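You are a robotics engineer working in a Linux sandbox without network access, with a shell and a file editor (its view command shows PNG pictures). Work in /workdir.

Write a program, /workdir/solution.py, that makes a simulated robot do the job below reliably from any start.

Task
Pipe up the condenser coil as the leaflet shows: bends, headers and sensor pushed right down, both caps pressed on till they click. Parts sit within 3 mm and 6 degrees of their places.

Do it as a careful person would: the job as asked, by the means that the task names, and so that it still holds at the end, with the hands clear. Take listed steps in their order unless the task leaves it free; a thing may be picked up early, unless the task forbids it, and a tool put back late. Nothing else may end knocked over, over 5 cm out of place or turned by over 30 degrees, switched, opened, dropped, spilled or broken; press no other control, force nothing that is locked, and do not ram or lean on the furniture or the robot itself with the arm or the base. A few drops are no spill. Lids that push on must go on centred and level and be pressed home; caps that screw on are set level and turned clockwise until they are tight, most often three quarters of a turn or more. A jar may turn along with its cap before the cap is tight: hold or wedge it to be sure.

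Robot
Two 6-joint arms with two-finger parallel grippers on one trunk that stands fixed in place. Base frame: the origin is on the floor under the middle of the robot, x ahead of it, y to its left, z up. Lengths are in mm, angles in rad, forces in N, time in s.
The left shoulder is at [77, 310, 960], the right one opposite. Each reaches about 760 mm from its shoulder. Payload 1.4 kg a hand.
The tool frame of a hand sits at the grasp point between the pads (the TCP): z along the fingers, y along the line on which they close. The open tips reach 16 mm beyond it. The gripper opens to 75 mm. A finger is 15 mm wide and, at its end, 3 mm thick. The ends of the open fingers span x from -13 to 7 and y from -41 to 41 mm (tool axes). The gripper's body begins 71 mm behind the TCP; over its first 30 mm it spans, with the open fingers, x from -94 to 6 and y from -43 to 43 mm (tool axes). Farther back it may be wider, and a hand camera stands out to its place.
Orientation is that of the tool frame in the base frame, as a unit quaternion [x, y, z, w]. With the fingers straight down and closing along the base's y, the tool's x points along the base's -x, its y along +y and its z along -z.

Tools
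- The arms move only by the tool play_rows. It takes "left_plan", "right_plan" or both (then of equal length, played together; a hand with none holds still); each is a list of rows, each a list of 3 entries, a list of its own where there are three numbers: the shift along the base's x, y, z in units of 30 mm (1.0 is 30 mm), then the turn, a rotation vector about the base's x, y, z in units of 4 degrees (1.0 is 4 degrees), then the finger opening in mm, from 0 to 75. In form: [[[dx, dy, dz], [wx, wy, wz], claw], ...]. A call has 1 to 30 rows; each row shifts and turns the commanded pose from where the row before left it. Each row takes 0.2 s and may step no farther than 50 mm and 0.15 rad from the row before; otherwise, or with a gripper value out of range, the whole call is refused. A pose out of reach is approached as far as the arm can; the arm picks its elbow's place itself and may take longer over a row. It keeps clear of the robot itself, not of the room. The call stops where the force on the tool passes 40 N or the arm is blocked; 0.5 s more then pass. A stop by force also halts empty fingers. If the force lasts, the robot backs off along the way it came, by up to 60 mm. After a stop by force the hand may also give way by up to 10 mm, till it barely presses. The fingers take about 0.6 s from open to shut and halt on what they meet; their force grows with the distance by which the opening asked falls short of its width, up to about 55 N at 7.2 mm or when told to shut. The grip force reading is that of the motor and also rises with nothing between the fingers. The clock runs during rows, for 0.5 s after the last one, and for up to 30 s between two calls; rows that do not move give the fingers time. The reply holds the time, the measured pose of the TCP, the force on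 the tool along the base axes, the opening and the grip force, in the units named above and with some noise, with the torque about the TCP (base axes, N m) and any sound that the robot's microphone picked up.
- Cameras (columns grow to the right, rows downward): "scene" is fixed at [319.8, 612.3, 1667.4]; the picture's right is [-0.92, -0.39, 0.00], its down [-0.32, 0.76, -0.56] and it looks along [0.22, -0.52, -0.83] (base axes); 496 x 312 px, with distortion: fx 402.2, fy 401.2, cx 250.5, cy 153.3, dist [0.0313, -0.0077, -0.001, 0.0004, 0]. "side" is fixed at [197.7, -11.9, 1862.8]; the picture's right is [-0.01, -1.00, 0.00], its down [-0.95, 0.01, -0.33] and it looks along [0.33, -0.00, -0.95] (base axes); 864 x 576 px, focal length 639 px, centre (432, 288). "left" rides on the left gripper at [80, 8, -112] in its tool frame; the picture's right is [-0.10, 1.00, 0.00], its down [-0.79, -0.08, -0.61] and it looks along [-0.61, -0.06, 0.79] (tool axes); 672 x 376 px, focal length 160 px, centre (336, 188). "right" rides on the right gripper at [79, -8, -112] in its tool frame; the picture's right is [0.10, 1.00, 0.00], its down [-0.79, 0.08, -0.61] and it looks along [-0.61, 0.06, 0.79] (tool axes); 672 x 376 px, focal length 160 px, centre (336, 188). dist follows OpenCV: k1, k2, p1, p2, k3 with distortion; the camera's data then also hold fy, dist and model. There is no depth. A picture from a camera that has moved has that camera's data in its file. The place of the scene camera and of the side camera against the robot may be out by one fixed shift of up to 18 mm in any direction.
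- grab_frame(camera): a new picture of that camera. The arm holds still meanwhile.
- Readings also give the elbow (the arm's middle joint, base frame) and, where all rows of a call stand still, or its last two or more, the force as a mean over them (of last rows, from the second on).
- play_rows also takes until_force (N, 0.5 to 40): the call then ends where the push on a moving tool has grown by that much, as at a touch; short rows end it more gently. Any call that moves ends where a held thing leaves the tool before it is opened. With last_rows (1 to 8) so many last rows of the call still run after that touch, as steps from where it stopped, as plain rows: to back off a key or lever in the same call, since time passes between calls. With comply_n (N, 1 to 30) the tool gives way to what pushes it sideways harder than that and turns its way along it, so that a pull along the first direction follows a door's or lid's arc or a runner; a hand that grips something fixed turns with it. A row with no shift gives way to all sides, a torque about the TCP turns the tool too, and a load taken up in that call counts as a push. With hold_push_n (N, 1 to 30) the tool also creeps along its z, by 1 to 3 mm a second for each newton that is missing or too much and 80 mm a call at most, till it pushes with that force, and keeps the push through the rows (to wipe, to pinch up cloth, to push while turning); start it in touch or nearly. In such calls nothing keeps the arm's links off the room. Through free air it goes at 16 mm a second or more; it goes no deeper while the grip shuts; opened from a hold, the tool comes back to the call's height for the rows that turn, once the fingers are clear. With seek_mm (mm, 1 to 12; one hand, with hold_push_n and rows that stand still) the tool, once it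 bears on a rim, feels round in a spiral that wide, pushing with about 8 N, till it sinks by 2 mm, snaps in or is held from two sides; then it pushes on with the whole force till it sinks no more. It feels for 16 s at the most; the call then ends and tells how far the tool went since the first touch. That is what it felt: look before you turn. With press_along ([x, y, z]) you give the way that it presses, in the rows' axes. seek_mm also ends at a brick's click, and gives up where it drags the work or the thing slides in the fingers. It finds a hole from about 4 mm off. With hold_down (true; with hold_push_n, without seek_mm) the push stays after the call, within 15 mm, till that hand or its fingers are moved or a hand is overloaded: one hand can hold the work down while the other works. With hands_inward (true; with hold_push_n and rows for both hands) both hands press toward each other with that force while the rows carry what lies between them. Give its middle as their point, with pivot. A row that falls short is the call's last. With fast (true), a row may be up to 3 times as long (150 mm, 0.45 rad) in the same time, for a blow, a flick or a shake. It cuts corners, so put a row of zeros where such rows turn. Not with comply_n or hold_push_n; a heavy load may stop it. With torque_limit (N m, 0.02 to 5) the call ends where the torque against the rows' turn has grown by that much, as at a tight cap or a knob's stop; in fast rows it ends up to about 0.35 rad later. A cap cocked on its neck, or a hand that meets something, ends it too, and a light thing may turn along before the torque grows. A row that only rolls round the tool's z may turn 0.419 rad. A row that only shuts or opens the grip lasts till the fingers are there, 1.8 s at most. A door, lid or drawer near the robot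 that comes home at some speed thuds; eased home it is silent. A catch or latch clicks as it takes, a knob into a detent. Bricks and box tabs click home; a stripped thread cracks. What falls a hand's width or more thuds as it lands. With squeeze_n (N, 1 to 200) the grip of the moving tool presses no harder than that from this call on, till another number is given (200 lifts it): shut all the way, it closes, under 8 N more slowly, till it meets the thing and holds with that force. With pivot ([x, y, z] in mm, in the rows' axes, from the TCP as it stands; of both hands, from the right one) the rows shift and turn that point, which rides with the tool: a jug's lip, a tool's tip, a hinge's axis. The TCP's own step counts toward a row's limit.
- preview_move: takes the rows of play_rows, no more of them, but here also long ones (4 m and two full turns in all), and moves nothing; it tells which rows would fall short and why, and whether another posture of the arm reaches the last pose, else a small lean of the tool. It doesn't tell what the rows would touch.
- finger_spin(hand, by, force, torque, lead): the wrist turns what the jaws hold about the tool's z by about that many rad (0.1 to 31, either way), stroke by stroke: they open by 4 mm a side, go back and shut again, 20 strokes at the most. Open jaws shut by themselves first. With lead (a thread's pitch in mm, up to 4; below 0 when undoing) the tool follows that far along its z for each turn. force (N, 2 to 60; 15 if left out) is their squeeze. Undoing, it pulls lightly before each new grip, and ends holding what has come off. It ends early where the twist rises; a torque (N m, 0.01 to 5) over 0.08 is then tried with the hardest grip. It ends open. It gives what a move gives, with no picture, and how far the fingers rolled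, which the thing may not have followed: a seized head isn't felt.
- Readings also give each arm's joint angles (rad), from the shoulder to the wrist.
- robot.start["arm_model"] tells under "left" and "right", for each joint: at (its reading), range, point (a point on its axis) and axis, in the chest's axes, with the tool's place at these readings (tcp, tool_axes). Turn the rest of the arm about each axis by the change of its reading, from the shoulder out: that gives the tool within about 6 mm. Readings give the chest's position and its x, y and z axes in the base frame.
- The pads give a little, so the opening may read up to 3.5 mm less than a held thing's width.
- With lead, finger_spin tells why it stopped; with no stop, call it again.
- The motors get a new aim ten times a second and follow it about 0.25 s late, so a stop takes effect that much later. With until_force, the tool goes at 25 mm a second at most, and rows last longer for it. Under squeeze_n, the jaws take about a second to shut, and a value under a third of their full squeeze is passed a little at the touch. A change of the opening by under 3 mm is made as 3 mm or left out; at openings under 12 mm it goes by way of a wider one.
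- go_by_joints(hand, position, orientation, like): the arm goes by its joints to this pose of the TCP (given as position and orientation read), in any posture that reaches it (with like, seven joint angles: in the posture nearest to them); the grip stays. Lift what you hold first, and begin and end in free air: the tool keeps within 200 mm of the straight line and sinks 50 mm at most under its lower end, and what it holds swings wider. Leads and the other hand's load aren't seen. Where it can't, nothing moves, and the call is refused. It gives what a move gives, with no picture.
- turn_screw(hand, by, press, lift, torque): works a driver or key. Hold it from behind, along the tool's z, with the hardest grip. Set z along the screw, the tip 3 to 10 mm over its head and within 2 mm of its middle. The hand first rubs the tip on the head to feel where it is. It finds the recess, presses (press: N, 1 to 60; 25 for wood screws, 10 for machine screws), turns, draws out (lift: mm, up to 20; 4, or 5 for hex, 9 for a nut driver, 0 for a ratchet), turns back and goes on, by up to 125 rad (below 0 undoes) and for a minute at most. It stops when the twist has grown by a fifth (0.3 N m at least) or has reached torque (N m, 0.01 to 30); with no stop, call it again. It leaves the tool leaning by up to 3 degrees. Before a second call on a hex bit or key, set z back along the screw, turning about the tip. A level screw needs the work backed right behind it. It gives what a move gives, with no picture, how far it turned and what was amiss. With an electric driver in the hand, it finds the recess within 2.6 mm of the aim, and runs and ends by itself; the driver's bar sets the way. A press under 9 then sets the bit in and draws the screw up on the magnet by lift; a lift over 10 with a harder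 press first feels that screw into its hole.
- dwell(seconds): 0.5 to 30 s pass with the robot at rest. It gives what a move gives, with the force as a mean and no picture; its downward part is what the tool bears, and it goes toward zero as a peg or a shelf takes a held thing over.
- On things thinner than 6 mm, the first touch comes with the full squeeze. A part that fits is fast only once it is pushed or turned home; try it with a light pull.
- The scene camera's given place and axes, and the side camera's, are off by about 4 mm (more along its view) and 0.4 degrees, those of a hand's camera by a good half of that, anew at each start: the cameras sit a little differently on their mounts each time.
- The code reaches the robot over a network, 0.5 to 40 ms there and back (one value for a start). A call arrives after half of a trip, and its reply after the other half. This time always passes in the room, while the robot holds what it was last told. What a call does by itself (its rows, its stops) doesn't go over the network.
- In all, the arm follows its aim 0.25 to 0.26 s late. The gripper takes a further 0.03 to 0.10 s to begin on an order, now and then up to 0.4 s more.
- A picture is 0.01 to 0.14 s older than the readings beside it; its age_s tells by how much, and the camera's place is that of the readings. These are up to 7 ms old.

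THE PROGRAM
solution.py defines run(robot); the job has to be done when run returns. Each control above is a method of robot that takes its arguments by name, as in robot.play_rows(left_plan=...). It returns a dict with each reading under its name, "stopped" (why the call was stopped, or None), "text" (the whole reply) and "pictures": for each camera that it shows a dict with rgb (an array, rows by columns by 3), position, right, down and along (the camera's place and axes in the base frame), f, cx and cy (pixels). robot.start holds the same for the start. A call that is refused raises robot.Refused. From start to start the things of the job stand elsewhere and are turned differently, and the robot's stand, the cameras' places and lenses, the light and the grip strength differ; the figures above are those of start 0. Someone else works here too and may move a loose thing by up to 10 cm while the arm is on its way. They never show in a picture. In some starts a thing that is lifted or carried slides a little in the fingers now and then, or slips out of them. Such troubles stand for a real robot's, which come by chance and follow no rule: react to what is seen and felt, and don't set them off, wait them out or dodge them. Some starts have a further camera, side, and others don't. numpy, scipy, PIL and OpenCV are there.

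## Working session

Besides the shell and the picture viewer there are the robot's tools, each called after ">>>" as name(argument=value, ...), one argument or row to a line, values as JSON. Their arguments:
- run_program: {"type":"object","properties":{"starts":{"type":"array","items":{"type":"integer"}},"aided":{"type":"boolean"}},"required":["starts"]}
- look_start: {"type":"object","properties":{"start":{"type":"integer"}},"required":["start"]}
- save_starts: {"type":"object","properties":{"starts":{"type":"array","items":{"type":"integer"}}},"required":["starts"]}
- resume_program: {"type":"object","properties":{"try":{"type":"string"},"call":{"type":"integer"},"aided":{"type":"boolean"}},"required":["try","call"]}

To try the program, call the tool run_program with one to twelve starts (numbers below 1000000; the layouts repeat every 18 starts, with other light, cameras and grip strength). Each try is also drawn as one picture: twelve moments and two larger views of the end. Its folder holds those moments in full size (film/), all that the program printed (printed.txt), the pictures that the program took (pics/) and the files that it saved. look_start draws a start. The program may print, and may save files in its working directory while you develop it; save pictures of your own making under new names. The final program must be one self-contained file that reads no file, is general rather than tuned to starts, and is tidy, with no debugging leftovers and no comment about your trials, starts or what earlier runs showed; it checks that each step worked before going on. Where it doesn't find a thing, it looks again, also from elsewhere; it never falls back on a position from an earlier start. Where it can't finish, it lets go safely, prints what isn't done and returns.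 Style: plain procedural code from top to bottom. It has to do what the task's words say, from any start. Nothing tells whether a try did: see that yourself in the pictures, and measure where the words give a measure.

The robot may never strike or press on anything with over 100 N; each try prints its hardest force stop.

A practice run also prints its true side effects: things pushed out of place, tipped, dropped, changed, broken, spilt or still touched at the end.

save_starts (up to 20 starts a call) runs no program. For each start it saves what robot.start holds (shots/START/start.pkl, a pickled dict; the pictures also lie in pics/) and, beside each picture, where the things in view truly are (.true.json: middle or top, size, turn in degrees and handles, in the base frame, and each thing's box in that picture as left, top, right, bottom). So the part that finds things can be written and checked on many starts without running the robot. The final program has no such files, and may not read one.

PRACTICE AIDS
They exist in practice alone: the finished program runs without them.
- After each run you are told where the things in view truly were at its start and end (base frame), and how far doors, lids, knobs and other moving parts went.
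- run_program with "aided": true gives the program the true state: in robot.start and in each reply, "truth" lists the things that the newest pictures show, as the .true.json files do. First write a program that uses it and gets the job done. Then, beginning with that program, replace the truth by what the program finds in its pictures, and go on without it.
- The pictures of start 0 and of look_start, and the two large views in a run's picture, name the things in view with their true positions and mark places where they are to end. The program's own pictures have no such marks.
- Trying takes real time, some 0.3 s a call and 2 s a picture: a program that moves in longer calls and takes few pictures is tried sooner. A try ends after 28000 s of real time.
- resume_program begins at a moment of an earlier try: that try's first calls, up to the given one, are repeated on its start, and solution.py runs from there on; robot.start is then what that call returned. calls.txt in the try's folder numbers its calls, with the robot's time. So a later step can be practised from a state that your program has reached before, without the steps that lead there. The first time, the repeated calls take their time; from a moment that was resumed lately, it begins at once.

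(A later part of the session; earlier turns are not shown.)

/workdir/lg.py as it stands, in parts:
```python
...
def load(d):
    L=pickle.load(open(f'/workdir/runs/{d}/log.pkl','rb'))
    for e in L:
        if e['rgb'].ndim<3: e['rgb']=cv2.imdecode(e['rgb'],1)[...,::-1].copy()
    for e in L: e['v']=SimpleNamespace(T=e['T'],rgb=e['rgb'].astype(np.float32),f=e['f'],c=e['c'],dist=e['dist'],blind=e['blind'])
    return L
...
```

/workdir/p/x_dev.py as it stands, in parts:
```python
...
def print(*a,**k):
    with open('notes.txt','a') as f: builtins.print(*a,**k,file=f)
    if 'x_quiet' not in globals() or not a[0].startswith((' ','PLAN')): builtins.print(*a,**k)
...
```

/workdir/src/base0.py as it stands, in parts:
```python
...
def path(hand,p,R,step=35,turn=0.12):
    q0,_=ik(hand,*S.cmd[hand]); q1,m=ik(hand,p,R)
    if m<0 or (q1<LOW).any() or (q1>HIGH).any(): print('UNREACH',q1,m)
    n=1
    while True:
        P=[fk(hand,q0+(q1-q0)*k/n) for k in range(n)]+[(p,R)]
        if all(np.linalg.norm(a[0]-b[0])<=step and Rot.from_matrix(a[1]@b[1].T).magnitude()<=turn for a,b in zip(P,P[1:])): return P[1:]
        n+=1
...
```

```bash
cd /workdir; cat runs/025_start101/notes.txt | cut -c1-150 | head -330
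```

```text
    survey [] inl 0.51 0.74 0 out 0.60 0.65 0 ben 0.63 0.73 0 ben 0.63 0.79 0 ben 0.62 0.77 0 ben 0.60 0.81 0 ben 0.58 0.74 0 ben 0.58 0.77 0 ben 0.58
PLAN 57s  bend left 59 [497. 178. 746.] tilt 42 cant 0 50.8 margin [23. 26.] gap [2. 2.]
    found 0.77 118 [ 0.42  0.96 -0.98 -0.01  0.03 -0.07]
    settle [-1.67 -0.42 -0.9 ]
    found 0.92 24 [ 0.38  0.25 -0.3  -0.    0.01 -0.02] [16.14  1.   17.96]
    settle [ 0.96  0.16 -0.83]
    found 0.71 5 [ 0.09 -0.01  0.05  0.    0.    0.  ] [-1.4  -0.83 -0.05]
    grip 49.2 50.8
    held True [ 0.06 -0.14 -0.44] 0.62 153 [-0.09 -0.32 -0.03 -0.01 -0.33 -0.41] 49.2
    aim [-1.8   0.31]
    settle [-1.77 -0.08 -6.28]
    settle [1.79 1.17 3.98]
    held True [-0.07 -0.58 -0.21] 0.66 159 [ 0.04 -0.37  0.14 -0.04 -0.52 -0.23] 49.2
    hover [ 1.62  0.62 12.85] [-0.13  0.11]
    settle [ 0.35 -0.02  2.37]
    held True [-0.15 -0.34 -0.2 ] 0.66 161 [ 0.04 -0.    0.13 -0.23 -0.47 -0.24] 49.2
    hover [0.66 0.33 2.21] [ 0.06 -0.03]
    sunk [ 1.92 -0.22 10.61] [-1.03  0.14]
    sunk [2.18 0.06 3.98] [-0.89  0.16]
    seen bend True 0.84 142 [0.3  0.03 0.32] [ 2.92 -1.45]
PLAN 151s  bend left 47 [476.  12. 745.] tilt 52 cant 0 50.8 margin [38. 12.] gap [2. 2.]
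    found 0.78 98 [-0.69 -0.15 -0.52 -0.02  0.01  0.01]
    settle [0.25 0.76 3.8 ]
    found 0.73 11 [-0.17  0.02  0.03  0.    0.   -0.01] [21.92 -0.17 18.3 ]
    settle [ 0.26 -0.4  -0.35]
    found 0.0 0 [0. 0. 0. 0. 0. 0.] [-0.58 -0.41 -0.3 ]
    grip 49.2 50.8
    held True [-0.45 -1.08 -0.68] 0.76 169 [-0.12 -0.21 -0.16  0.56  0.35 -0.11] 49.2
    aim [-1.43  0.56]
    settle [ 0.41 -0.55 -1.85]
    held True [ 0.9   1.56 -0.22] 0.73 163 [ 0.02 -0.01  0.01  0.1  -0.33 -0.32] 49.2
    hover [-0.52  2.43  5.25] [0.96 0.49]
    settle [-1.99 -0.12 -6.39]
    settle [0.3  0.51 4.66]
    settle [ 0.13  0.37 -6.33]
    held True [0.7  0.67 0.03] 0.78 141 [-0.04 -0.07  0.18 -0.4   0.3  -0.24] 49.2
    hover [ 0.23 -0.28 -6.83] [ 0.91 -0.96]
    sunk [1.01 0.22 8.51] [-0.68  0.27]
    sunk [1.38 0.98 5.41] [-0.78  0.41]
    seen bend True 0.78 127 [0.26 0.05 0.57] [ 2.68 -0.28]
PLAN 223s  bend left 95 [470. -29. 745.] tilt 36 cant 0 50.8 margin [54. 26.] gap [2. 4.]
    found 0.89 144 [ 0.21  0.94  0.23 -0.02  0.01 -0.01]
    settle [ 0.25 -0.25  4.46]
    settle [0.23 0.02 1.33]
    found 0.71 102 [-0.16 -0.19 -0.39 -0.02 -0.01  0.11] [14.78 -0.57 21.84]
    settle [0.55 0.54 0.75]
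    found 0.65 86 [-0.17  0.27  0.37 -0.01 -0.02 -0.  ] [-1.2  -0.35  0.97]
    grip 49.2 50.8
    held True [-0.02 -0.   -0.17] 0.63 140 [-0.14 -0.43 -0.84  0.45  0.17 -0.32] 49.2
    aim [-1.93  0.4 ]
    settle [-0.5   0.71 -2.8 ]
    held True [-0.05 -0.41  0.22] 0.57 108 [-0.15 -0.43 -0.93  0.27  0.12 -0.16] 49.2
    hover [-0.4   0.38  5.27] [ 0.76 -0.34]
    settle [ 0.01 -0.65 -1.02]
    held True [ 0.21 -0.29  0.39] 0.57 95 [ 0.21 -0.28 -0.78  0.18  0.38 -0.2 ] 49.2
    hover [-0.05 -0.86 -1.23] [ 0.21 -0.32]
    sunk [ 1.32 -1.17  7.73] [-0.75  0.14]
    sunk [ 1.29 -0.84  2.13] [-0.95  0.28]
    seen bend True 0.85 87 [ 0.05 -0.03  0.69] [ 0.41 -0.04]
PLAN 285s  bend right 51 [492. 137. 745.] tilt 52 cant 0 50.8 margin [55. 17.] gap [2. 2.]
    found 0.84 119 [ 1.12 -2.21 -1.55  0.02  0.01 -0.14]
    settle [-1.39  0.08 -1.48]
    found 0.5 1 [ 0.02  0.03  0.03 -0.   -0.   -0.  ] [18.8  -1.58 14.71]
    settle [ 1.18 -0.2   1.16]
    found 0.7 16 [ 1.15 -0.03 -0.18  0.01 -0.01  0.03] [1.31 2.07 0.72]
    grip 49.2 50.8
    held True [ 0.74 -1.08 -0.95] 0.59 141 [ 0.51  0.28  1.27 -0.26  0.29  0.42] 49.2
    aim [-1.3  -0.62]
    settle [-0.06 -0.15 -2.91]
    held True [-0.19 -0.27 -0.53] 0.56 116 [ 0.54  0.37  1.3  -0.32 -0.28  0.3 ] 49.2
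    hover [0.46 0.52 7.2 ] [ 0.15 -0.53]
    settle [ 0.07 -0.46  0.8 ]
    held True [-0.8  -0.05 -0.52] 0.49 94 [ 0.31  0.18  1.31 -0.31 -0.54  0.41] 49.2
    slid 0.55 117 True [-0.36  0.2  -1.85 -0.63  0.29  0.27]
    hover [-0.64 -0.6   1.78] [ 0.53 -0.3 ]
    sunk [-0.07  1.56  5.39] [-0.43 -0.6 ]
    sunk [0.23 1.33 2.61] [-0.73 -0.3 ]
    seen bend True 0.68 67 [-0.13  0.47  0.61] [-0.76  0.54]
PLAN 349s  bend left 80 [487.  95. 746.] tilt 34 cant 0 50.8 margin [41. 52.] gap [2. 2.]
    found 0.89 153 [-0.12 -0.61 -0.47 -0.01  0.01  0.08]
    settle [-0.95  0.09  1.7 ]
    found 0.85 130 [-0.11  0.01  0.03 -0.02 -0.   -0.07] [14.43  1.06 22.37]
    settle [ 0.57 -0.59  1.61]
    found 0.75 89 [-0.    0.54  0.37  0.01 -0.02  0.06] [ 0.43 -1.05  1.11]
    grip 49.2 50.8
    held True [ 0.   -0.47  0.03] 0.69 125 [ 0.05  0.25 -0.4  -0.47 -0.05  0.15] 49.2
    aim [-2.14  0.41]
    settle [-0.74  0.23 -3.32]
    held True [ 0.17 -0.09  0.2 ] 0.58 81 [-0.3   0.26 -0.31 -0.25 -0.16 -0.54] 49.2
    hover [-0.91  1.2   5.53] [ 0.53 -0.56]
    settle [-0.01 -0.98 -0.13]
    held True [-0.4   0.73  0.14] 0.63 83 [ 0.02  0.18 -0.37 -0.57 -0.2  -0.62] 49.2
    hover [-0.03 -0.14 -0.21] [0.31 0.02]
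    sunk [0.34 0.41 8.87] [-0.6   0.15]
    sunk [0.7  0.29 2.55] [-0.82  0.2 ]
    seen bend True 0.96 69 [0.07 0.16 0.71] [0.92 0.07]
PLAN 411s  bend left 79 [465. -71. 746.] tilt 42 cant 0 50.8 margin [51. 28.] gap [2. 2.]
    found 0.75 129 [-0.12 -0.26 -1.62  0.    0.01  0.13]
    settle [0.09 0.96 2.74]
    found 0.6 110 [ 0.59 -0.03 -0.14  0.01  0.01 -0.03] [17.71  0.68 21.21]
    settle [ 1.49 -0.82  2.61]
    found 0.51 90 [-0.23 -0.16  0.14  0.01  0.02 -0.03] [ 1.41 -1.69  1.95]
    grip 49.2 50.8
    held True [-0.93 -0.12 -0.02] 0.75 151 [-0.21 -0.29  0.34  0.55  0.13 -0.42] 49.2
    aim [-1.74  0.73]
    settle [-1.79  1.25 -6.51]
    settle [ 0.82 -1.23  3.01]
    held True [-0.61  0.03  0.39] 0.64 94 [-0.48 -0.41  0.09  0.93 -0.62  0.5 ] 49.2
    hover [ 0.67 -1.51 10.75] [ 0.19 -0.6 ]
    settle [ 1.05 -1.66  2.03]
    settle [-0.21  0.8  -1.64]
    held True [-0.32  0.34  0.45] 0.69 73 [-0.18 -0.29  0.03  0.64  0.28  0.16] 49.2
    hover [-0.68  1.29 -2.12] [-0.11  0.76]
    settle [-0.13 -1.14  4.01]
    settle [0.79 0.31 3.44]
    held True [-0.52  0.02  0.14] 0.64 85 [-0.39 -0.63  0.13  0.9  -0.16  0.13] 49.2
    hover [ 0.97 -0.03  3.57] [ 0.06 -0.39]
    sunk [ 1.44 -0.4   9.85] [-0.79  0.6 ]
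    sunk [ 1.29 -1.26  2.2 ] [-0.77  0.67]
    seen bend True 0.92 76 [-0.05 -0.68  0.52] [0.48 0.29]
PLAN 486s  bend left 109 [513. 304. 745.] tilt 33 cant 0 12.7 margin [83. 30.] gap [4. 6.]
    found 0.83 217 [ 0.31  0.03 -0.86  0.03 -0.05  0.26]
    settle [0.47 1.6  1.92]
    found 0.83 176 [-0.15 -0.94  0.92  0.14  0.01 -0.13] [13.92 -0.69 21.74]
    settle [-0.89 -0.71  0.52]
    found 0.9 169 [-0.45 -0.16 -0.47  0.05  0.03 -0.03] [-1.06  1.06  1.48]
    grip 11.0 12.7
    held True [-0.07  0.17  0.14] 0.76 118 [-0.27 -0.43 -0.49 -0.47 -0.2   0.35] 11.0
    aim [-2.06  0.41]
    settle [-0.17 -1.94 -4.41]
    held True [0.32 0.14 0.17] 0.68 103 [-0.01  0.16 -0.5  -0.65  0.41 -1.83] 11.0
    hover [-1.29 -1.67  4.45] [-0.06  0.19]
    settle [0.39 1.84 2.23]
    settle [-1.1  -0.27  0.32]
    settle [0.81 0.37 1.52]
    held True [-0.   -0.65  0.08] 0.7 115 [ 0.12 -0.27 -0.71 -0.81  0.54 -0.66] 11.0
    hover [0.67 0.43 1.57] [-0.42 -0.28]
    sunk [-0.73 -0.73  6.53] [-0.38  0.26]
    sunk [-0.66 -1.06  0.22] [-0.41  0.31]
    seen bend True 0.93 83 [-0.03 -0.07  0.26] [-0.23 -0.  ]
PLAN 549s  bend left 104 [502. 220. 746.] tilt 60 cant 0 12.7 margin [33. 29.] gap [4. 6.]
    found 0.85 189 [-3.37  0.14 -3.41  0.2   0.    0.4 ]
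    settle [-0.16 -0.13  2.8 ]
    found 0.8 167 [-0.16 -0.39  0.18  0.08  0.03 -0.2 ] [23.46  0.62 13.82]
    settle [0.4  0.09 0.65]
    found 0.7 114 [-0.25  0.31  0.32 -0.    0.   -0.17] [-0.   -0.76 -0.26]
    grip 11.0 12.7
    held True [-0.9   0.42  0.52] 0.81 186 [ 0.18  0.71 -1.23  0.22  0.96 -0.11] 11.0
    aim [-1.52  0.27]
    settle [ 0.34  0.49 -0.8 ]
    held True [-0.49 -0.02 -0.12] 0.75 162 [ 0.12  0.66 -1.3   0.23  0.12 -0.15] 11.0
    hover [-0.19 -0.21  7.66] [1.05 0.24]
    settle [ 0.67 -0.68  0.63]
    held True [-0.64  0.1   0.26] 0.76 158 [ 0.23  0.6  -1.11  0.23  0.93  0.  ] 11.0
    hover [ 0.63 -0.43  0.31] [-0.6  -0.44]
    sunk [ 3.25 -0.06 11.14] [-1.36  0.19]
    sunk [3.59 0.07 6.62] [-1.64  0.3 ]
    wiggled [2.29 1.98 2.  ] [-0.23  0.66]
    seen bend True 0.94 133 [ 0.11 -0.05  0.17] [ 0.88 -0.46]
PLAN 618s  bend left 108 [508. 262. 746.] tilt 39 cant 0 12.7 margin [77. 28.] gap [4. 6.]
    found 0.83 215 [ 0.11 -0.43 -1.81  0.08  0.01  0.11]
    settle [-0.63 -0.32  0.03]
    found 0.87 182 [-0.47  0.21  0.81  0.14  0.03 -0.14] [14.02  0.31 19.47]
    settle [0.07 0.19 0.22]
    found 0.57 96 [-0.18  0.6  -0.54  0.08  0.02  0.1 ] [-0.02 -0.98  0.71]
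    grip 11.3 12.7
    held True [-0.55  0.3  -0.23] 0.65 140 [-0.16  1.08 -0.41  0.49 -0.38 -1.04] 11.3
    aim [-1.84  0.77]
    settle [-0.77  0.67 -2.2 ]
    held True [-0.35 -0.02  0.16] 0.59 108 [ 0.45  0.5  -1.38  0.77  0.46 -0.65] 10.8
    hover [-1.28  1.43  5.4 ] [-0.15  0.58]
    settle [0.73 0.24 1.21]
    held True [-0.12 -0.33  0.13] 0.61 111 [ 0.3   0.22 -1.08  0.01  0.25 -0.33] 10.8
    hover [0.59 0.58 0.96] [-0.37 -0.86]
    sunk [-0.94 -1.14  5.9 ] [-0.42  0.17]
    sunk [ 0.4  -0.03  2.6 ] [-0.69  0.27]
    seen bend True 0.93 112 [0.04 0.11 0.32] [-0.31  0.69]
PLAN 674s  bend right 106 [481.  54. 746.] tilt 51 cant 0 12.7 margin [47. 34.] gap [4. 6.]
    found 0.75 160 [ 0.88 -0.65 -2.56 -0.1   0.04  0.26]
    settle [ 0.35 -0.13  2.85]
    found 0.71 154 [ 0.44  0.72  1.15 -0.08  0.    0.17] [21.44 -0.31 16.45]
    settle [ 0.37  0.25 -0.17]
    found 0.53 108 [ 0.05 -0.1   0.76  0.03  0.01  0.08] [-0.66 -0.   -0.49]
    grip 11.3 12.7
    held True [-0.49  0.26 -0.24] 0.8 177 [-0.52  0.01 -0.04 -0.   -0.9   0.66] 11.3
    aim [-1.47 -0.66]
    settle [-2.47 -0.99 -3.62]
    held True [-0.54 -0.06  0.09] 0.75 148 [-0.32  0.15 -0.45  0.1  -0.4   0.76] 11.3
    hover [-2.18 -1.08  5.12] [0.29 0.04]
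    settle [1.01 1.22 0.19]
    settle [-0.5  -0.25 -2.94]
    held True [-0.43  0.25  0.1 ] 0.69 132 [-0.31  0.14 -0.54 -0.03 -0.31  0.78] 11.3
    hover [-1.02  0.27 -2.88] [ 0.22 -0.04]
    sunk [1.52 1.27 8.16] [-0.69 -0.41]
    sunk [0.99 1.84 2.45] [-0.8  -0.46]
    seen bend True 0.81 143 [ 0.04  0.36 -0.49] [1.87 1.52]
PLAN 740s  inlet header left 113 [728. 363. 745.] tilt 56 cant 0 15.8 margin [58. 28.] gap [ 4. 12.]
    found 0.66 397 [ 1.2  -0.45  0.23 -0.42  0.16 -0.12]
    settle [ 0.4  -0.89  0.69]
    found 0.65 487 [-1.87 -0.65 -0.77 -0.25  0.1  -0.36] [21.33 -0.48 15.32]
    settle [ 0.25 -0.65 -0.39]
    found 0.69 533 [-0.54 -0.66  0.54  0.03 -0.12 -0.04] [-1.59  0.58  0.21]
    grip 14.9 15.8
    lack 202.77
    held True [-0.15  0.24 -0.11] 0.78 627 [-0.11 -0.35 -0.21  0.03  0.06 -0.04] 14.9
    aim [-1.76  0.53]
    settle [ -6.34   2.07 -13.8 ]
    settle [-1.21  0.21  0.44]
    held True [0.38 0.28 0.09] 0.78 591 [-0.45 -0.65 -0.19 -0.25  0.25 -0.21] 14.9
    hover [-0.8   0.71  8.24] [-0.17 -0.11]
    settle [-0.64 -0.07 -2.12]
    held True [ 0.12 -0.23  0.29] 0.77 561 [-0.5  -0.59 -0.25 -0.    0.23 -0.32] 14.9
    hover [-0.61  0.1  -2.58] [ 0.46 -0.08]
    sunk [-0.45 -1.72 11.44] [-0.72 -0.01]
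    sunk [ 0.12 -0.13  2.73] [-0.73 -0.08]
    seen inlet header True 0.74 438 [1.1  0.21 0.49] [-1.06  0.62]
PLAN 809s  outlet header right 117 [ 582. -154.  745.] tilt 52 cant 0 12.7 margin [36. 28.] gap [ 6. 12.]
    found 0.59 355 [ 3.09 -1.11  0.7   0.21  0.41  0.25]
    settle [0.37 0.91 1.33]
    found 0.52 380 [-1.21  1.81 -1.05  0.24  0.13  0.41] [20.54 -0.4  18.54]
    settle [0.63 0.15 2.99]
    settle [ 0.92 -0.54 -0.08]
    found 0.57 430 [-0.81  1.2   0.41  0.11 -0.02  0.21] [-0.13  0.34  0.42]
    grip 11.5 12.7
    held True [ 0.17 -0.18 -0.15] 0.7 466 [ 0.46 -1.39 -0.56 -2.63 -0.47  0.16] 11.5
    aim [-1.54 -0.99]
    settle [ -4.12  -4.7  -12.96]
    settle [-0.91 -0.75 -0.95]
    held True [0.26 0.41 0.42] 0.66 428 [ 0.33  0.22 -3.89  0.77  0.75 -1.35] 11.5
    hover [0.27 0.58 4.46] [-2.98 -1.07]
    settle [-0.86  1.03  2.68]
    settle [-0.84 -0.4   1.31]
    held True [ 0.39  0.06 -0.03] 0.72 387 [ 0.14  0.66 -3.73  0.99  1.1  -1.17] 11.5
    hover [-0.43 -0.62  1.79] [ 0.07 -0.3 ]
    sunk [ 1.53  1.44 10.99] [-0.69 -0.61]
    sunk [2.67 1.44 8.7 ] [-1.18 -0.69]
    wiggled [-2.57 -2.77  0.97] [0.42 0.95]
    seen outlet header True 0.65 279 [0.65 0.4  0.2 ] [-0.1  -0.34]
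PLAN 900s  red cap left 124 [545. 381. 740.] tilt 48 cant 0 22 margin [60. 27.] gap [4. 8.]
    found 0.99 133 [ 0.71 -2.   -0.3  -0.01  0.02  0.01]
    settle [ 3.1  -0.83 14.83]
    settle [-0.17 -0.86  0.41]
    found 0.98 93 [ 0.28  2.37 -0.4  -0.02  0.01  0.  ] [18.14  2.62 17.51]
    settle [-0.31  0.27 -0.1 ]
    found 0.72 65 [-0.08  0.14  0.09 -0.02 -0.02 -0.01] [-0.68 -0.21  0.05]
    grip 20.4 22
    held True [0.06 0.02 0.02] 0.68 52 [ 0.16 -0.43 -0.27 -0.09  0.33 -0.04] 20.4
    aim [-1.39  0.3 ]
    settle [ 1.74 -0.29  1.77]
    held True [-0.14 -0.43  0.17] 0.59 44 [ 0.11 -0.36 -0.2  -0.03 -0.02 -0.07] 20.4
    hover [ 1.62 -0.47 10.27] [-0.55 -0.03]
    settle [-0.13  0.67  0.3 ]
    held True [-0.6   0.13  0.13] 0.62 42 [ 0.12 -0.35 -0.29  0.09  0.3  -0.05] 20.4
    hover [0.02 1.18 0.2 ] [ 0.32 -0.35]
    sunk [-1.86 -0.19  6.33] [0.19 0.05]
    sunk [0.81 0.33 1.95] [-0.42  0.19]
    thrust 16 [-1.99 -2.69 -0.96] []
    thrust 20 [-2.52  3.1  -0.94] []
    thrust 25 [-3.53  2.1  -2.46] ['heard: snap']
    seen red cap True 0.92 96 [ 0.17  0.1  -0.18] [0.05 0.26]
PLAN 983s  blue cap right 102 [ 721. -304.  741.] tilt 52 cant 0 18 margin [49. 25.] gap [4. 8.]
    found 0.96 54 [-1.83 -1.91 -0.17 -0.   -0.01 -0.  ]
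    settle [ 1.68  2.59 11.03]
    settle [1.03 0.6  2.64]
    found 0.51 21 [ 0.86 -0.04 -0.84  0.01 -0.   -0.01] [22.93 -0.78 17.51]
    settle [0.51 0.57 0.61]
    found 0.62 29 [ 0.53  0.84 -0.44 -0.01  0.02 -0.  ] [0.79 0.23 1.07]
    grip 17.0 18
    held True [ 0.03 -0.03 -0.14] 0.73 46 [ 0.21  0.21 -0.15 -0.9   1.14 -0.03] 17.0
    aim [-1.01 -0.67]
    settle [ 0.68 -0.68 -1.35]
    held True [ 0.06 -0.03  0.24] 0.75 50 [ 0.14  0.28 -0.01 -0.43  0.69 -0.05] 17.0
    hover [ 0.46 -0.07  7.76] [-0.34 -0.61]
    settle [ 0.03 -0.29 -2.02]
    held True [-0.22  0.31  0.14] 0.73 47 [ 0.16  0.15  0.04 -0.69  0.6  -0.03] 17.0
    hover [-0.07 -0.01 -1.31] [0.05 0.26]
    sunk [-1.67  0.34 11.34] [-0.21 -0.14]
    sunk [-1.68  0.67  4.53] [-0.31 -0.2 ]
    thrust 16 [-2.04  0.16 -2.22] ['heard: snap']
    seen blue cap True 0.95 86 [ 0.11 -0.12 -0.03] [-0.57  1.01]
PLAN 1064s  sensor right 128 [ 669. -327.  740.] tilt 55 cant 0 16 margin [56. 22.] gap [8. 2.]
    found 0.94 126 [ 3.88 -4.49 -1.34  0.03  0.    0.01]
    settle [0.58 0.27 3.87]
    found 0.87 113 [ 0.79 -0.37 -0.33  0.01  0.02 -0.  ] [23.83  0.35 17.43]
    settle [-1.5   0.25 -1.77]
    found 0.5 56 [ 0.    0.31  0.98  0.02 -0.01 -0.02] [-2.76  1.53 -0.28]
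    grip 14.6 16
    held True [-0.16 -0.23  0.12] 0.72 50 [ 0.23  0.02 -0.58  0.55 -0.13  0.  ] 14.6
    aim [-1.49 -0.59]
    settle [-0.78 -0.67 -2.24]
    held True [-0.24  0.15 -0.11] 0.79 54 [ 0.16 -0.02 -0.57  0.54 -0.2  -0.02] 14.6
    hover [-1.31 -0.51  7.27] [0.26 0.08]
    settle [ 0.93 -0.09  0.05]
    held True [ 0.12  0.36 -0.05] 0.73 51 [ 0.09 -0.06 -0.62  0.46 -0.24 -0.01] 14.6
    hover [ 0.42  0.04 -0.19] [-0.22 -0.03]
    sunk [ 2.57 -0.47 23.8 ] [-1.17 -0.34]
    sunk [ 4.5   1.78 22.84] [-1.81 -0.51]
    wiggled [-13.62  -9.23  -1.46] [3.77 1.76]
    held True [-0.65 -0.25 -0.26] 0.78 50 [ 0.15  0.06 -0.21  0.27 -0.17 -0.01] 14.6
    centred [-13.25  -9.56   0.12] [3.75 1.79]
    held True [ 0.3   1.46 -0.21] 0.73 49 [ 0.08  0.11 -0.3  -0.21  0.05 -0.01] 14.6
    aim [-2.46 -2.32]
    settle [-0.19  0.99  4.04]
    held True [-0.28  1.14 -0.28] 0.77 68 [ 0.19  0.19 -0.25 -0.13  0.09 -0.03] 14.6
    hover [-0.33  1.41 13.68] [ 0.03 -0.24]
    settle [ 0.74 -1.22 -2.71]
    settle [ 0.01 -0.79 -5.02]
    settle [-1.5   0.09 -7.67]
    held True [ 0.22  0.18 -0.04] 0.74 62 [ 0.15  0.2  -0.33 -0.23 -0.02 -0.02] 14.6
    hover [-1.1  -0.47 -8.23] [0.5  0.14]
    sunk [-2.42 -2.73 16.92] [-0.2   0.21]
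    sunk [-1.8  -1.82 12.9 ] [-0.24  0.12]
    held True [-0.02  0.54 -0.18] 0.69 59 [ 0.14  0.22 -0.28 -0.39 -0.02 -0.03] 14.6
    centred [-2.32 -1.37 13.01] [-0.38  0.05]
    thrust 12 [-2.87  0.39 -2.63] []
    seen sensor True 0.76 97 [ 0.43 -0.33 -1.41] [ 0.61 -1.59]
    lack 9.4
    seen bend True 0.74 256 [ 0.11 -0.02  0.3 ] [ 1.   -1.55]
    seen bend True 0.63 143 [-0.05  0.18  0.6 ] [-0.32  0.29]
    seen bend True 0.7 159 [-0.03  0.18  1.65] [-1.01  0.6 ]
    seen bend True 0.44 85 [-0.04 -0.14  0.99] [ 1.32 -1.35]
    seen bend True 0.56 279 [0.27 0.2  0.69] [-0.08 -0.82]
    seen bend True 0.5 219 [-0.37 -0.27  0.77] [0.91 0.2 ]
    seen bend True 0.5 262 [-0.13 -0.04  0.44] [0.32 0.5 ]
    seen bend True 0.54 138 [-0.41 -0.14  0.51] [-0.83  0.06]
    seen bend True 0.42 109 [-0.08  0.22  0.88] [ 0.18 -0.22]
    seen bend True 0.16 34 [ 0.16 -0.07 -2.51] [-1.06  2.49]
    seen inlet header True 0.55 993 [ 0.83 -0.04  0.67] [-0.53  0.1 ]
    seen outlet header True 0.41 714 [0.68 0.13 0.54] [-0.32  0.19]
    seen red cap True 0.67 227 [ 0.18 -0.06  0.09] [-1.24  0.31]
```

```bash
cd /workdir; grep -n "outlet header" runs/025_start113/notes.txt | head -3; awk '/PLAN.*inlet header/{f=1} f' runs/025_start113/notes.txt | cut -c1-150 | head -150; cat runs/025_start113/printed.txt | tail -20
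```

```text
324:PLAN 1224s  outlet header right 170 [ 626. -241.  745.] tilt 60 cant 0 12.7 margin [31. 81.] gap [ 6. 12.]
365:    seen outlet header True 0.51 243 [0.68 0.46 0.18] [10.3  -0.22]
366:    seen outlet header True 0.45 472 [ 1.24 -0.37 -0.23] [9.34 0.86]
PLAN 1075s  inlet header left 166 [625. 324. 746.] tilt 65 cant 0 15.8 margin [36. 27.] gap [ 4. 12.]
    found 0.73 432 [-1.04 -0.5   0.73  0.33 -0.27 -0.34]
    settle [ 1.9  -1.87  0.26]
    found 0.7 518 [ 1.23  0.9  -0.55  0.02  0.14 -0.26] [22.33  2.19 12.9 ]
    settle [-0.92  1.81  1.48]
    settle [0.79 0.22 2.35]
    found 0.69 551 [ 0.25  1.27 -0.19 -0.02  0.14 -0.01] [2.01 1.38 2.03]
    grip 15.0 15.8
    stroke [796.39 375.91] [-30.12  13.48  -0.  ] -14.11
    held False [0. 0. 0.] 0.77 658 [ 0.59 -0.57 -0.29 -0.98 -0.15 -1.05] 15.0
    follow 0.99 111 [796.93 375.65 740.57] [ 0.55 -0.26  0.38]
    settle [ -9.16  -2.47 -12.34]
    settle [ 0.17  0.34 -1.27]
    follow 1.0 114 [797.36 374.45 740.89] [ 0.43 -1.2   0.31]
    settle [ 0.25 -0.05  0.72]
    down [-0.85 -0.7  -1.4 ]
    pulled [-2.06 -0.06 -3.06]
    follow 0.97 109 [774.24 385.4  741.04] [-1.21  1.14  0.15]
    stroke [774.24 385.4 ] [-24.37  19.16  -0.  ] -3.18
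    held False [0. 0. 0.] 0.77 634 [ 2.08  0.07 -0.24  0.22 -1.66 -2.48] 15.0
    follow 1.0 122 [773.84 384.22 741.32] [-0.41 -1.18  0.28]
    settle [ 1.37 -0.13  0.91]
    follow 1.0 108 [773.92 383.63 741.35] [ 0.09 -0.6   0.03]
    settle [-1.    1.09 -0.77]
    down [-0.59 -1.39  0.58]
    pulled [-3.5  -1.46 -2.41]
    follow 1.0 104 [755.55 401.97 741.24] [-1.08  4.74 -0.11]
    held True [-0.16  0.32  0.  ] 0.8 658 [ 3.3   1.06 -0.1   0.83 -2.54 -3.88] 14.8
    aim [-1.65  0.66]
    settle [-1.9   0.79 -1.39]
    held True [0.47 1.03 0.01] 0.79 629 [ 3.19  0.86 -0.07  0.7  -2.53 -3.85] 14.8
    hover [-2.74  2.06  6.87] [1.95 1.09]
    settle [-0.83  0.1  -4.96]
    settle [-3.44  0.63 -6.01]
    settle [ 1.84 -0.44  3.7 ]
    held True [ 0.13 -0.33  0.22] 0.79 620 [ 3.1   0.72 -0.08  0.54 -2.5  -3.98] 14.8
    hover [-0.16 -1.59  3.73] [0.1  0.17]
    settle [0.57 1.1  3.12]
    settle [-0.56  0.01  2.36]
    held True [0.22 0.27 0.01] 0.78 609 [ 3.05  0.84 -0.06  0.78 -2.49 -4.03] 15.0
    hover [-0.87  0.8   2.47] [-0.06  0.05]
    sunk [1.05 0.7  7.13] [-0.75  0.14]
    sunk [ 0.39 -0.66  2.32] [-0.65  0.26]
    seen inlet header True 0.67 426 [ 0.91 -0.36  0.67] [-0.66  0.51]
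PLAN 1224s  outlet header right 170 [ 626. -241.  745.] tilt 60 cant 0 12.7 margin [31. 81.] gap [ 6. 12.]
    found 0.56 404 [-1.26  2.07  0.06 -0.15 -0.19  0.23]
    settle [1.2  0.73 2.73]
    found 0.66 531 [ 0.39 -0.79 -0.63 -0.16  0.06  0.37] [24.15 -1.95 13.44]
    settle [ 0.57 -0.02 -1.14]
    found 0.64 504 [-0.04 -0.81  0.72  0.02  0.18  0.14] [-2.32 -1.36 -1.44]
    grip 11.7 12.7
    stroke [ 781.58 -292.53] [-28.75  16.2   -0.  ] 40.59
    held False [0. 0. 0.] 0.7 587 [ 1.9  -4.31 -0.59 -1.33 -1.97 -0.84] 11.7
    follow 0.99 119 [ 783.19 -292.23  739.52] [ 1.61  0.3  -0.17]
    settle [-11.24   2.98 -19.22]
    settle [ 1.22 -0.57  1.11]
    follow 1.0 117 [ 784.03 -293.45  739.72] [ 0.84 -1.22  0.2 ]
    settle [-0.64 -0.01 -2.18]
    down [-0.36 -2.37  3.09]
    pulled [ 2.51 -1.15  9.07]
    follow 1.0 118 [ 767.15 -281.02  739.89] [4.03 0.65 0.17]
    stroke [ 767.15 -281.02] [-30.15   7.22  -0.  ] 31.54
    held False [0. 0. 0.] 0.61 513 [ 1.79 -3.44 -0.45 -1.04 -2.1  -1.3 ] 11.7
    follow 0.97 119 [ 766.04 -280.72  740.57] [-1.11  0.3   0.68]
    settle [ 0.01 -4.59  4.49]
    settle [ 0.59  2.42 -2.44]
    follow 1.0 116 [ 766.69 -280.36  740.6 ] [0.65 0.36 0.03]
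    settle [ 0.86 -0.01  4.6 ]
    settle [ 1.29  2.55 -0.41]
    settle [2.46 1.48 5.88]
    settle [2.24 0.1  2.15]
    down [-0.55 -1.45  1.17]
    pulled [-1.17 -0.81 -1.91]
    follow 1.0 111 [ 750.95 -270.22  740.52] [ 5.65  5.02 -0.08]
    held True [0.66 0.11 0.11] 0.65 461 [ 1.67 -0.76 -0.19  0.94 -1.89 -3.82] 11.6
    aim [-1.81 -0.79]
    settle [-1.54 -1.11  1.  ]
    held True [ 0.32  0.1  -0.19] 0.66 462 [ 1.42 -0.46 -0.3   0.73 -1.75 -3.64] 11.6
    hover [-1.48 -1.89  9.51] [ 0.66 -0.58]
    settle [ 0.41 -0.01 -0.42]
    held True [-0.2   1.18  0.05] 0.65 411 [ 1.56  0.19 -0.35  1.   -1.81 -2.63] 11.6
    hover [-0.2   0.47 -0.82] [ 0.46 -0.14]
    sunk [ 3.21 -0.54 13.26] [-1.18 -0.27]
    sunk [5.49 2.38 7.83] [-1.84 -0.52]
    wiggled [-0.52 -0.99  3.  ] [-0.3   0.36]
    seen outlet header True 0.51 243 [0.68 0.46 0.18] [10.3  -0.22]
    seen outlet header True 0.45 472 [ 1.24 -0.37 -0.23] [9.34 0.86]
outlet header: the part does not sit right 1392.6 []
    survey [] red 0.81 0.86 0 blu 0.86 0.84 0 sen 0.85 0.91 0
PLAN 1454s  outlet header right 121 [635. -29. 841.] tilt 63 cant 0 12.7 margin [65. 63.] gap [6. 6.]
    found 0.52 327 [-0.06  0.52  1.   -0.05 -0.74 -1.82]
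    settle [ 5.1   0.56 11.18]
    settle [-0.81  0.45  0.37]
    found 0.5 321 [ 0.07 -1.24 -0.72 -0.08  0.26 -0.03] [22.27  0.02 13.08]
    settle [ 0.69 -1.18  2.73]
    found 0.38 265 [-1.16 -1.92 -0.14 -0.16  0.38 -0.16] [1.91 0.95 1.49]
    grip 11.6 12.7
    held True [ 0.78 -0.58  0.4 ] 0.52 384 [ 0.81 -2.62  0.61  0.7  -1.3   0.03] 11.4
    slid 0.7 498 True [-0.3  -1.79  1.53  0.85 -6.41  0.97]
    aim [-1.68 -0.81]
    settle [ -6.48  -2.63 -11.66]
    settle [-1.23  0.56 -3.34]
    held True [ 0.45 -0.38  0.18] 0.72 447 [-0.11 -0.7   0.08  0.78 -0.16 -0.7 ] 11.4
    hover [-0.24  0.17  5.72] [1.41 0.4 ]
    settle [0.32 1.07 1.08]
    settle [ 0.48 -0.11 -0.01]
    held True [ 0.48  1.06 -0.32] 0.71 450 [-0.2  -1.07 -0.01  0.1  -0.04 -0.7 ] 11.4
    hover [ 0.43  0.72 -0.54] [-0.42  0.11]
    sunk [ 2.52  1.88 12.31] [-1.03 -0.56]
    sunk [ 5.37  0.69 11.7 ] [-2.04 -0.93]
    wiggled [-3.13 -2.    9.58] [ 0.59 -0.44]
    held True [0.38 0.1  0.09] 0.58 392 [ 2.35 -1.8   0.53  0.52 -1.79  1.6 ] 11.6
    aim [-3.65 -1.08]
    settle [-0.59 -0.65  0.29]
    held True [ 0.48  0.95 -0.04] 0.54 367 [ 2.47 -1.76  0.53  0.37 -1.87  1.8 ] 11.6
    slid 0.68 468 True [-0.14 -0.41  1.99  1.16 -6.92  1.53]
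    hover [ 9.61 -0.75  9.31] [-7.24  0.46]
    settle [-1.17  0.16 -2.49]
    settle [-0.08  1.15  0.19]
    settle [ 1.25 -0.09  1.14]
    held True [0.27 0.13 0.2 ] 0.71 421 [-0.35 -1.03 -0.17 -1.29  0.4  -0.33] 11.6
    hover [ 2.94 -1.6   0.42] [-1.47  0.47]
    settle [1.68 0.59 0.08]
    settle [-1.76  0.07 -0.75]
    settle [0.95 1.04 1.93]
    held True [-0.15  0.14 -0.09] 0.7 412 [-0.42 -0.87 -0.22 -0.78  0.41 -0.63] 11.6
    hover [1.01 0.91 1.69] [ 0.27 -0.2 ]
    sunk [-0.63 -1.58 12.63] [-0.81 -0.21]
    sunk [ 1.39  0.26 12.34] [-1.67 -0.58]
    wiggled [-4.85  0.32 10.57] [0.16 0.61]
    held True [0.5  0.19 0.08] 0.67 411 [-0.17  0.88  0.21 -1.34  0.14 -2.52] 11.6
    aim [ 0.07 -0.35]
    settle [ 0.92  0.12 -1.46]
    held True [0.41 0.59 0.18] 0.69 398 [-0.25 -0.49 -0.11 -0.75  0.23 -3.88] 11.6
    hover [ 2.26 -0.06  6.64] [0.87 0.18]
    settle [-2.   -1.33  2.16]
    settle [-1.47 -0.22  0.45]
    settle [ 0.12  0.01 -0.65]
    held True [ 0.57 -0.22  0.28] 0.7 394 [-0.4  -0.46  0.   -1.26  0.22 -3.65] 11.6
    hover [ 0.32 -1.43 -1.3 ] [-0.34  0.06]
    settle [ 0.88 -0.3  -0.45]
    held True [0.37 0.44 0.09] 0.71 385 [-0.23 -0.27  0.11 -1.77  0.14 -3.03] 11.6
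    hover [ 0.66  0.35 -0.77] [-0.47 -0.1 ]
    sunk [ 3.94  2.69 12.28] [-1.05 -0.59]
    sunk [ 7.15  0.74 12.25] [-1.78 -0.68]
    wiggled [-2.58 -2.77  9.94] [ 0.2  -0.48]
    held True [-0.19 -2.14  0.45] 0.6 387 [ 2.51 -0.71  0.81 -0.92 -1.79  0.4 ] 11.6
    aim [-1.86 -0.82]
    settle [1.14 0.52 3.26]
    held True [0.26 0.48 0.01] 0.59 360 [ 2.32 -0.94  0.72 -1.03 -1.61  0.43] 11.6
bend: the part could not be lifted 180.2 []
outlet header: the part does not sit right 1392.6 []
outlet header: the part does not sit right 1717.5 []
blue cap: a pose is out of reach 2411.6 []
blue cap: a pose is out of reach 2731.2 []
blue cap: the part is not where it was 2846.2 []
blue cap: the part is not where it was 2934.6 []
done 111111111110101 3201.3
```

```bash
cd /workdir; grep -l "left the tool" runs/*/* 2>/dev/null | head -30; grep -h -c "PLAN" runs/02*/notes.txt runs/02*/printed.txt 2>/dev/null | tr '\n' ' '; echo; grep -h "STOP" runs/*/notes.txt runs/*/printed.txt | sort | uniq -c | sort -rn | head -20; head -5 runs/025_start113/calls.txt; wc -l runs/025_start113/calls.txt; ls runs | wc -l; du -sh runs
```

```text
runs/025_start113/notes.txt
15 14 15 22 0 0 0 0 0 0 0 0 0 0 18 27 26 0 19 15 0 0 0 0 
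      1 STOP stopped in row 5 (left hand): the arm was blocked (hand on something outside); the commanded pose is now the measured one
      1     STOP stopped in row 6 (right hand): the force on the tool passed its limit at 40 N (the readings are from after the
      1     STOP stopped in row 5 (right hand): the force on the tool passed its limit at 69 N (the readings are from after the
      1     STOP stopped in row 4 (right hand): the force on the tool passed its limit at 66 N (the readings are from after the
      1     STOP stopped in row 4 (right hand): the force on the tool passed its limit at 62 N (the readings are from after the
      1     STOP stopped in row 4 (right hand): the force on the tool passed its limit at 172 N (the readings are from after th
      1     STOP stopped in row 4 (right hand): the force on the tool passed its limit at 136 N (the readings are from after th
      1     STOP stopped in row 25 (right hand): the force on the tool passed its limit at 40 N (the readings are from after th
      1     STOP stopped in row 2 (right hand): the force on the tool passed its limit at 44 N (the readings are from after the
      1     STOP stopped in row 16 (right hand): the force on the tool passed its limit at 44 N (the readings are from after th
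      1     STOP stopped in row 12 (right hand): the held thing left the tool; the commanded pose is now the measured one
1 4.5 s play_rows
2 6.4 s play_rows
3 10.0 s play_rows
4 10.0 s grab_frame
5 14.3 s play_rows
1085 runs/025_start113/calls.txt
45
2.1G	runs
```

```bash
cd /workdir; grep -h "slid " runs/02[45]*/notes.txt | cut -c1-120 | head -80; python3 - <<'E'
import json
t=json.load(open('shots/0/pics/000_scene.true.json')) if __import__('os').path.exists('shots/0/pics/000_scene.true.json') else None
import glob; print(glob.glob('shots/0/*'),glob.glob('shots/0/pics/*'))
E
```

```text
    slid 0.55 117 True [-0.36  0.2  -1.85 -0.63  0.29  0.27]
    slid 0.52 101 False [-0.04 -0.47  3.02  0.35  0.56 -0.31]
    slid 0.59 110 True [-1.11 -0.48  4.3   0.41  7.39 -0.18]
    slid 0.61 98 False [-1.5  -0.16  1.19  0.17  0.52  0.  ]
    slid 0.59 87 False [-0.85  0.13 -0.59 -0.05  8.67  0.05]
    slid 0.58 116 False [ 0.17  0.21 -0.64 -0.39 -0.06 -0.09]
    slid 0.67 138 True [ 0.05  0.2  -0.18 -0.34 -1.9  -0.18]
    slid 0.52 97 False [-1.19 -0.07  3.61 -0.19  1.49  0.11]
    slid 0.61 123 False [-0.15 -0.3   3.58 -0.13  0.07  0.05]
    slid 0.7 73 True [ 0.83 -0.43  4.36 -0.06  0.57  0.1 ]
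    slid 0.69 64 True [ 2.3   0.01  0.37 -0.38  0.07  0.12]
    slid 0.6 81 True [-5.35  0.4   0.48  0.19  1.07  0.05]
    slid 0.68 60 True [ 6.16 -0.05  2.92  0.05 -0.09  0.09]
    slid 0.54 91 False [-5.56  0.16 -3.58  0.32 -0.56 -0.54]
    slid 0.59 104 True [-4.89  0.3  -4.23  0.23 -4.89 -0.4 ]
    slid 0.48 28 False [-1.42  0.56  2.12 -0.26 -0.11 -0.01]
    slid 0.61 34 True [-0.5   0.3   0.72 -0.11  5.5  -0.07]
    slid 0.46 26 False [-0.53  0.45  1.73 -0.35 -0.14  0.18]
    slid 0.45 43 False [ 2.63  0.43 -2.06 -0.3  25.    0.1 ]
    slid 0.49 97 False [ 0.28 -0.59  0.04 -0.28  1.63  0.65]
    slid 0.55 104 False [-0.54 -0.42  0.3  -0.22 10.26  0.26]
    slid 0.52 89 False [-0.33 -0.44  0.84 -0.35  1.33  0.39]
    slid 0.58 104 False [-0.87 -0.53  0.57 -0.28 11.84  0.54]
    slid 0.43 71 False [-0.24 -0.37  0.57  0.03  1.01 -0.07]
    slid 0.56 95 True [-1.32 -0.26  0.77 -0.2  12.58  0.29]
    slid 0.56 103 False [ 0.14 -0.16 -0.28 -0.19 -0.33  0.17]
    slid 0.53 97 False [ 0.18 -0.16 -0.24 -0.21 -1.18  0.18]
    slid 0.52 53 False [-0.06 -0.74  1.92  0.14  0.62 -0.17]
    slid 0.74 68 True [-0.92 -0.63  2.21  0.32 14.71 -0.01]
    slid 0.58 75 False [-1.64  0.16  0.78  0.   -0.21  0.11]
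    slid 0.73 73 True [  4.6    0.24   3.45   0.2  -16.33  -0.18]
    slid 0.53 60 False [-3.71 -0.39 -2.86  0.36  0.21 -0.35]
    slid 0.69 71 True [-3.41 -0.4  -3.48  0.35  9.95 -0.18]
    slid 0.7 498 True [-0.3  -1.79  1.53  0.85 -6.41  0.97]
    slid 0.68 468 True [-0.14 -0.41  1.99  1.16 -6.92  1.53]
    slid 0.61 46 True [ 0.17 -0.25  3.77  0.16  0.03 -0.05]
    slid 0.5 39 False [-0.6  -0.01  1.03  0.04 -0.18 -0.01]
    slid 0.49 39 False [-0.23 -0.05  1.11  0.05 -2.4  -0.01]
    slid 0.54 40 False [ 0.19 -0.02  0.01  0.1  -0.77 -0.06]
    slid 0.6 47 False [-0.03  0.06  1.04  0.09 -4.28 -0.09]
    slid 0.51 36 False [-2.35  0.08 -4.96  0.28 -2.26 -0.26]
    slid 0.92 76 True [ -2.35   0.31  -2.26   0.09 -21.33  -0.24]
    slid 0.58 42 True [-0.81 -0.31  5.29  0.2   1.53 -0.17]
    slid 0.74 55 True [-1.93  0.26  2.57 -0.1   1.7  -0.05]
    slid 0.62 40 False [-3.12 -0.05  2.18  0.15  1.46 -0.1 ]
    slid 0.88 57 True [-2.97 -0.15  0.91  0.15  7.55 -0.02]
    slid 0.08 5 False [ 0.98 -0.01  0.56 -0.01 -0.02  0.03]
    slid 0.34 24 False [ -5.92   0.02  -6.97  -0.03 -26.33   0.01]
    slid 0.16 10 False [ 1.05 -0.03  0.69 -0.03  0.01  0.1 ]
    slid 0.26 18 False [ -4.9    0.08  -7.03  -0.07 -25.47  -0.03]
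    slid 0.14 8 False [-3.34 -0.09 -1.45  0.05 -0.11  0.06]
    slid 0.47 25 False [-11.46   0.05  -7.38  -0.01 -10.64  -0.05]
    slid 0.14 9 False [-0.17 -0.01 -0.06 -0.01 -0.02  0.02]
    slid 0.44 29 False [ -5.25   0.16  -7.6   -0.18 -26.98  -0.01]
    slid 0.21 13 False [-0.03 -0.04  0.15 -0.03 -0.08  0.11]
    slid 0.57 39 True [ -5.11   0.07  -7.46  -0.05 -27.87  -0.02]
    slid 0.46 32 False [-3.38 -0.17 -3.47 -0.16 -0.69  0.26]
    slid 0.52 38 False [ -2.28  -0.25  -2.78  -0.23 -10.06   0.39]
    slid 0.45 31 False [ 0.51  0.12 -0.17  0.03 -0.28 -0.15]
    slid 0.49 36 False [ 1.49  0.11  0.72  0.   -4.92 -0.13]
['shots/0/start.pkl', 'shots/0/pics'] ['shots/0/pics/000_scene.png', 'shots/0/pics/000_left.json', 'shots/0/pics/000_left.png', 'shots/0/pics/000_side.true.json', 'shots/0/pics/000_scene.json', 'shots/0/pics/000_scene.true.json', 'shots/0/pics/000_right.true.json', 'shots/0/pics/000_right.png', 'shots/0/pics/000_left.true.json', 'shots/0/pics/000_side.json', 'shots/0/pics/000_right.json', 'shots/0/pics/000_side.png']
```

```bash
cd /workdir; for f in $(grep -l "STOP.*row [2456] " runs/*/notes.txt runs/*/printed.txt); do echo "== $f"; grep -B4 -A2 "STOP.*limit" $f | cut -c1-170; done | head -120; grep -h "thrust" runs/*/notes.txt runs/*/printed.txt | grep snap | awk '{print $2}' | sort | uniq -c
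```

```text
== runs/025_start113/notes.txt
    thrust 20 [-38.68 -20.98 -86.05] []
    thrust 25 [-37.3  -24.06 -79.  ] []
    thrust 30 [-36.57 -25.58 -81.18] []
    thrust 38 [-28.42 -21.28 -79.89] []
    STOP stopped in row 4 (right hand): the force on the tool passed its limit at 172 N (the readings are from after th
    thrust 46 [-138.53  -68.24 -167.51] []
    STOP stopped in row 4 (right hand): the force on the tool passed its limit at 66 N (the readings are from after the
    thrust 55 [-140.72  -68.84 -167.64] []
    STOP stopped in row 25 (right hand): the force on the tool passed its limit at 40 N (the readings are from after th
    held True [-0.85 -2.18  0.29] 0.21 15 [ 0.26 -0.46  0.28 -0.11  0.57 -0.07] 17.2
    slid 0.61 46 True [ 0.17 -0.25  3.77  0.16  0.03 -0.05]
--
    thrust 20 [-33.22 -18.26 -69.35] []
    thrust 25 [-32.53 -13.71 -61.57] []
    thrust 30 [-34.4  -15.11 -50.12] []
    thrust 38 [-29.15 -14.66 -54.11] []
    STOP stopped in row 6 (right hand): the force on the tool passed its limit at 40 N (the readings are from after the
    thrust 46 [-278.47 -130.49 -186.83] []
    STOP stopped in row 4 (right hand): the force on the tool passed its limit at 136 N (the readings are from after th
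    thrust 55 [-231.73 -105.03 -190.4 ] []
    STOP stopped in row 16 (right hand): the force on the tool passed its limit at 44 N (the readings are from after th
    held False [0. 0. 0.] 0.02 1 [-0.03  0.   -0.18 -0.02 -0.11 -0.  ] 16.3
    slid 0.08 5 False [ 0.98 -0.01  0.56 -0.01 -0.02  0.03]
--
    thrust 20 [-39.37 -10.23 -68.16] []
    thrust 25 [-39.95 -12.7  -70.96] []
    thrust 30 [-30.36  -7.23 -68.01] []
    thrust 38 [-29.7  -13.18 -61.67] []
    STOP stopped in row 4 (right hand): the force on the tool passed its limit at 62 N (the readings are from after the
    thrust 46 [-170.16  -66.54 -186.09] []
    STOP stopped in row 5 (right hand): the force on the tool passed its limit at 69 N (the readings are from after the
    thrust 55 [-226.64  -92.34 -184.41] []
    STOP stopped in row 2 (right hand): the force on the tool passed its limit at 44 N (the readings are from after the
    held True [-0.18  0.15  0.14] 0.13 8 [ 0.01  0.    0.09  0.01  0.04 -0.  ] 16.3
    slid 0.14 9 False [-0.17 -0.01 -0.06 -0.01 -0.02  0.02]
== runs/004_start0/printed.txt
      2 1
      4 16
      3 20
      7 25
      1 30
```

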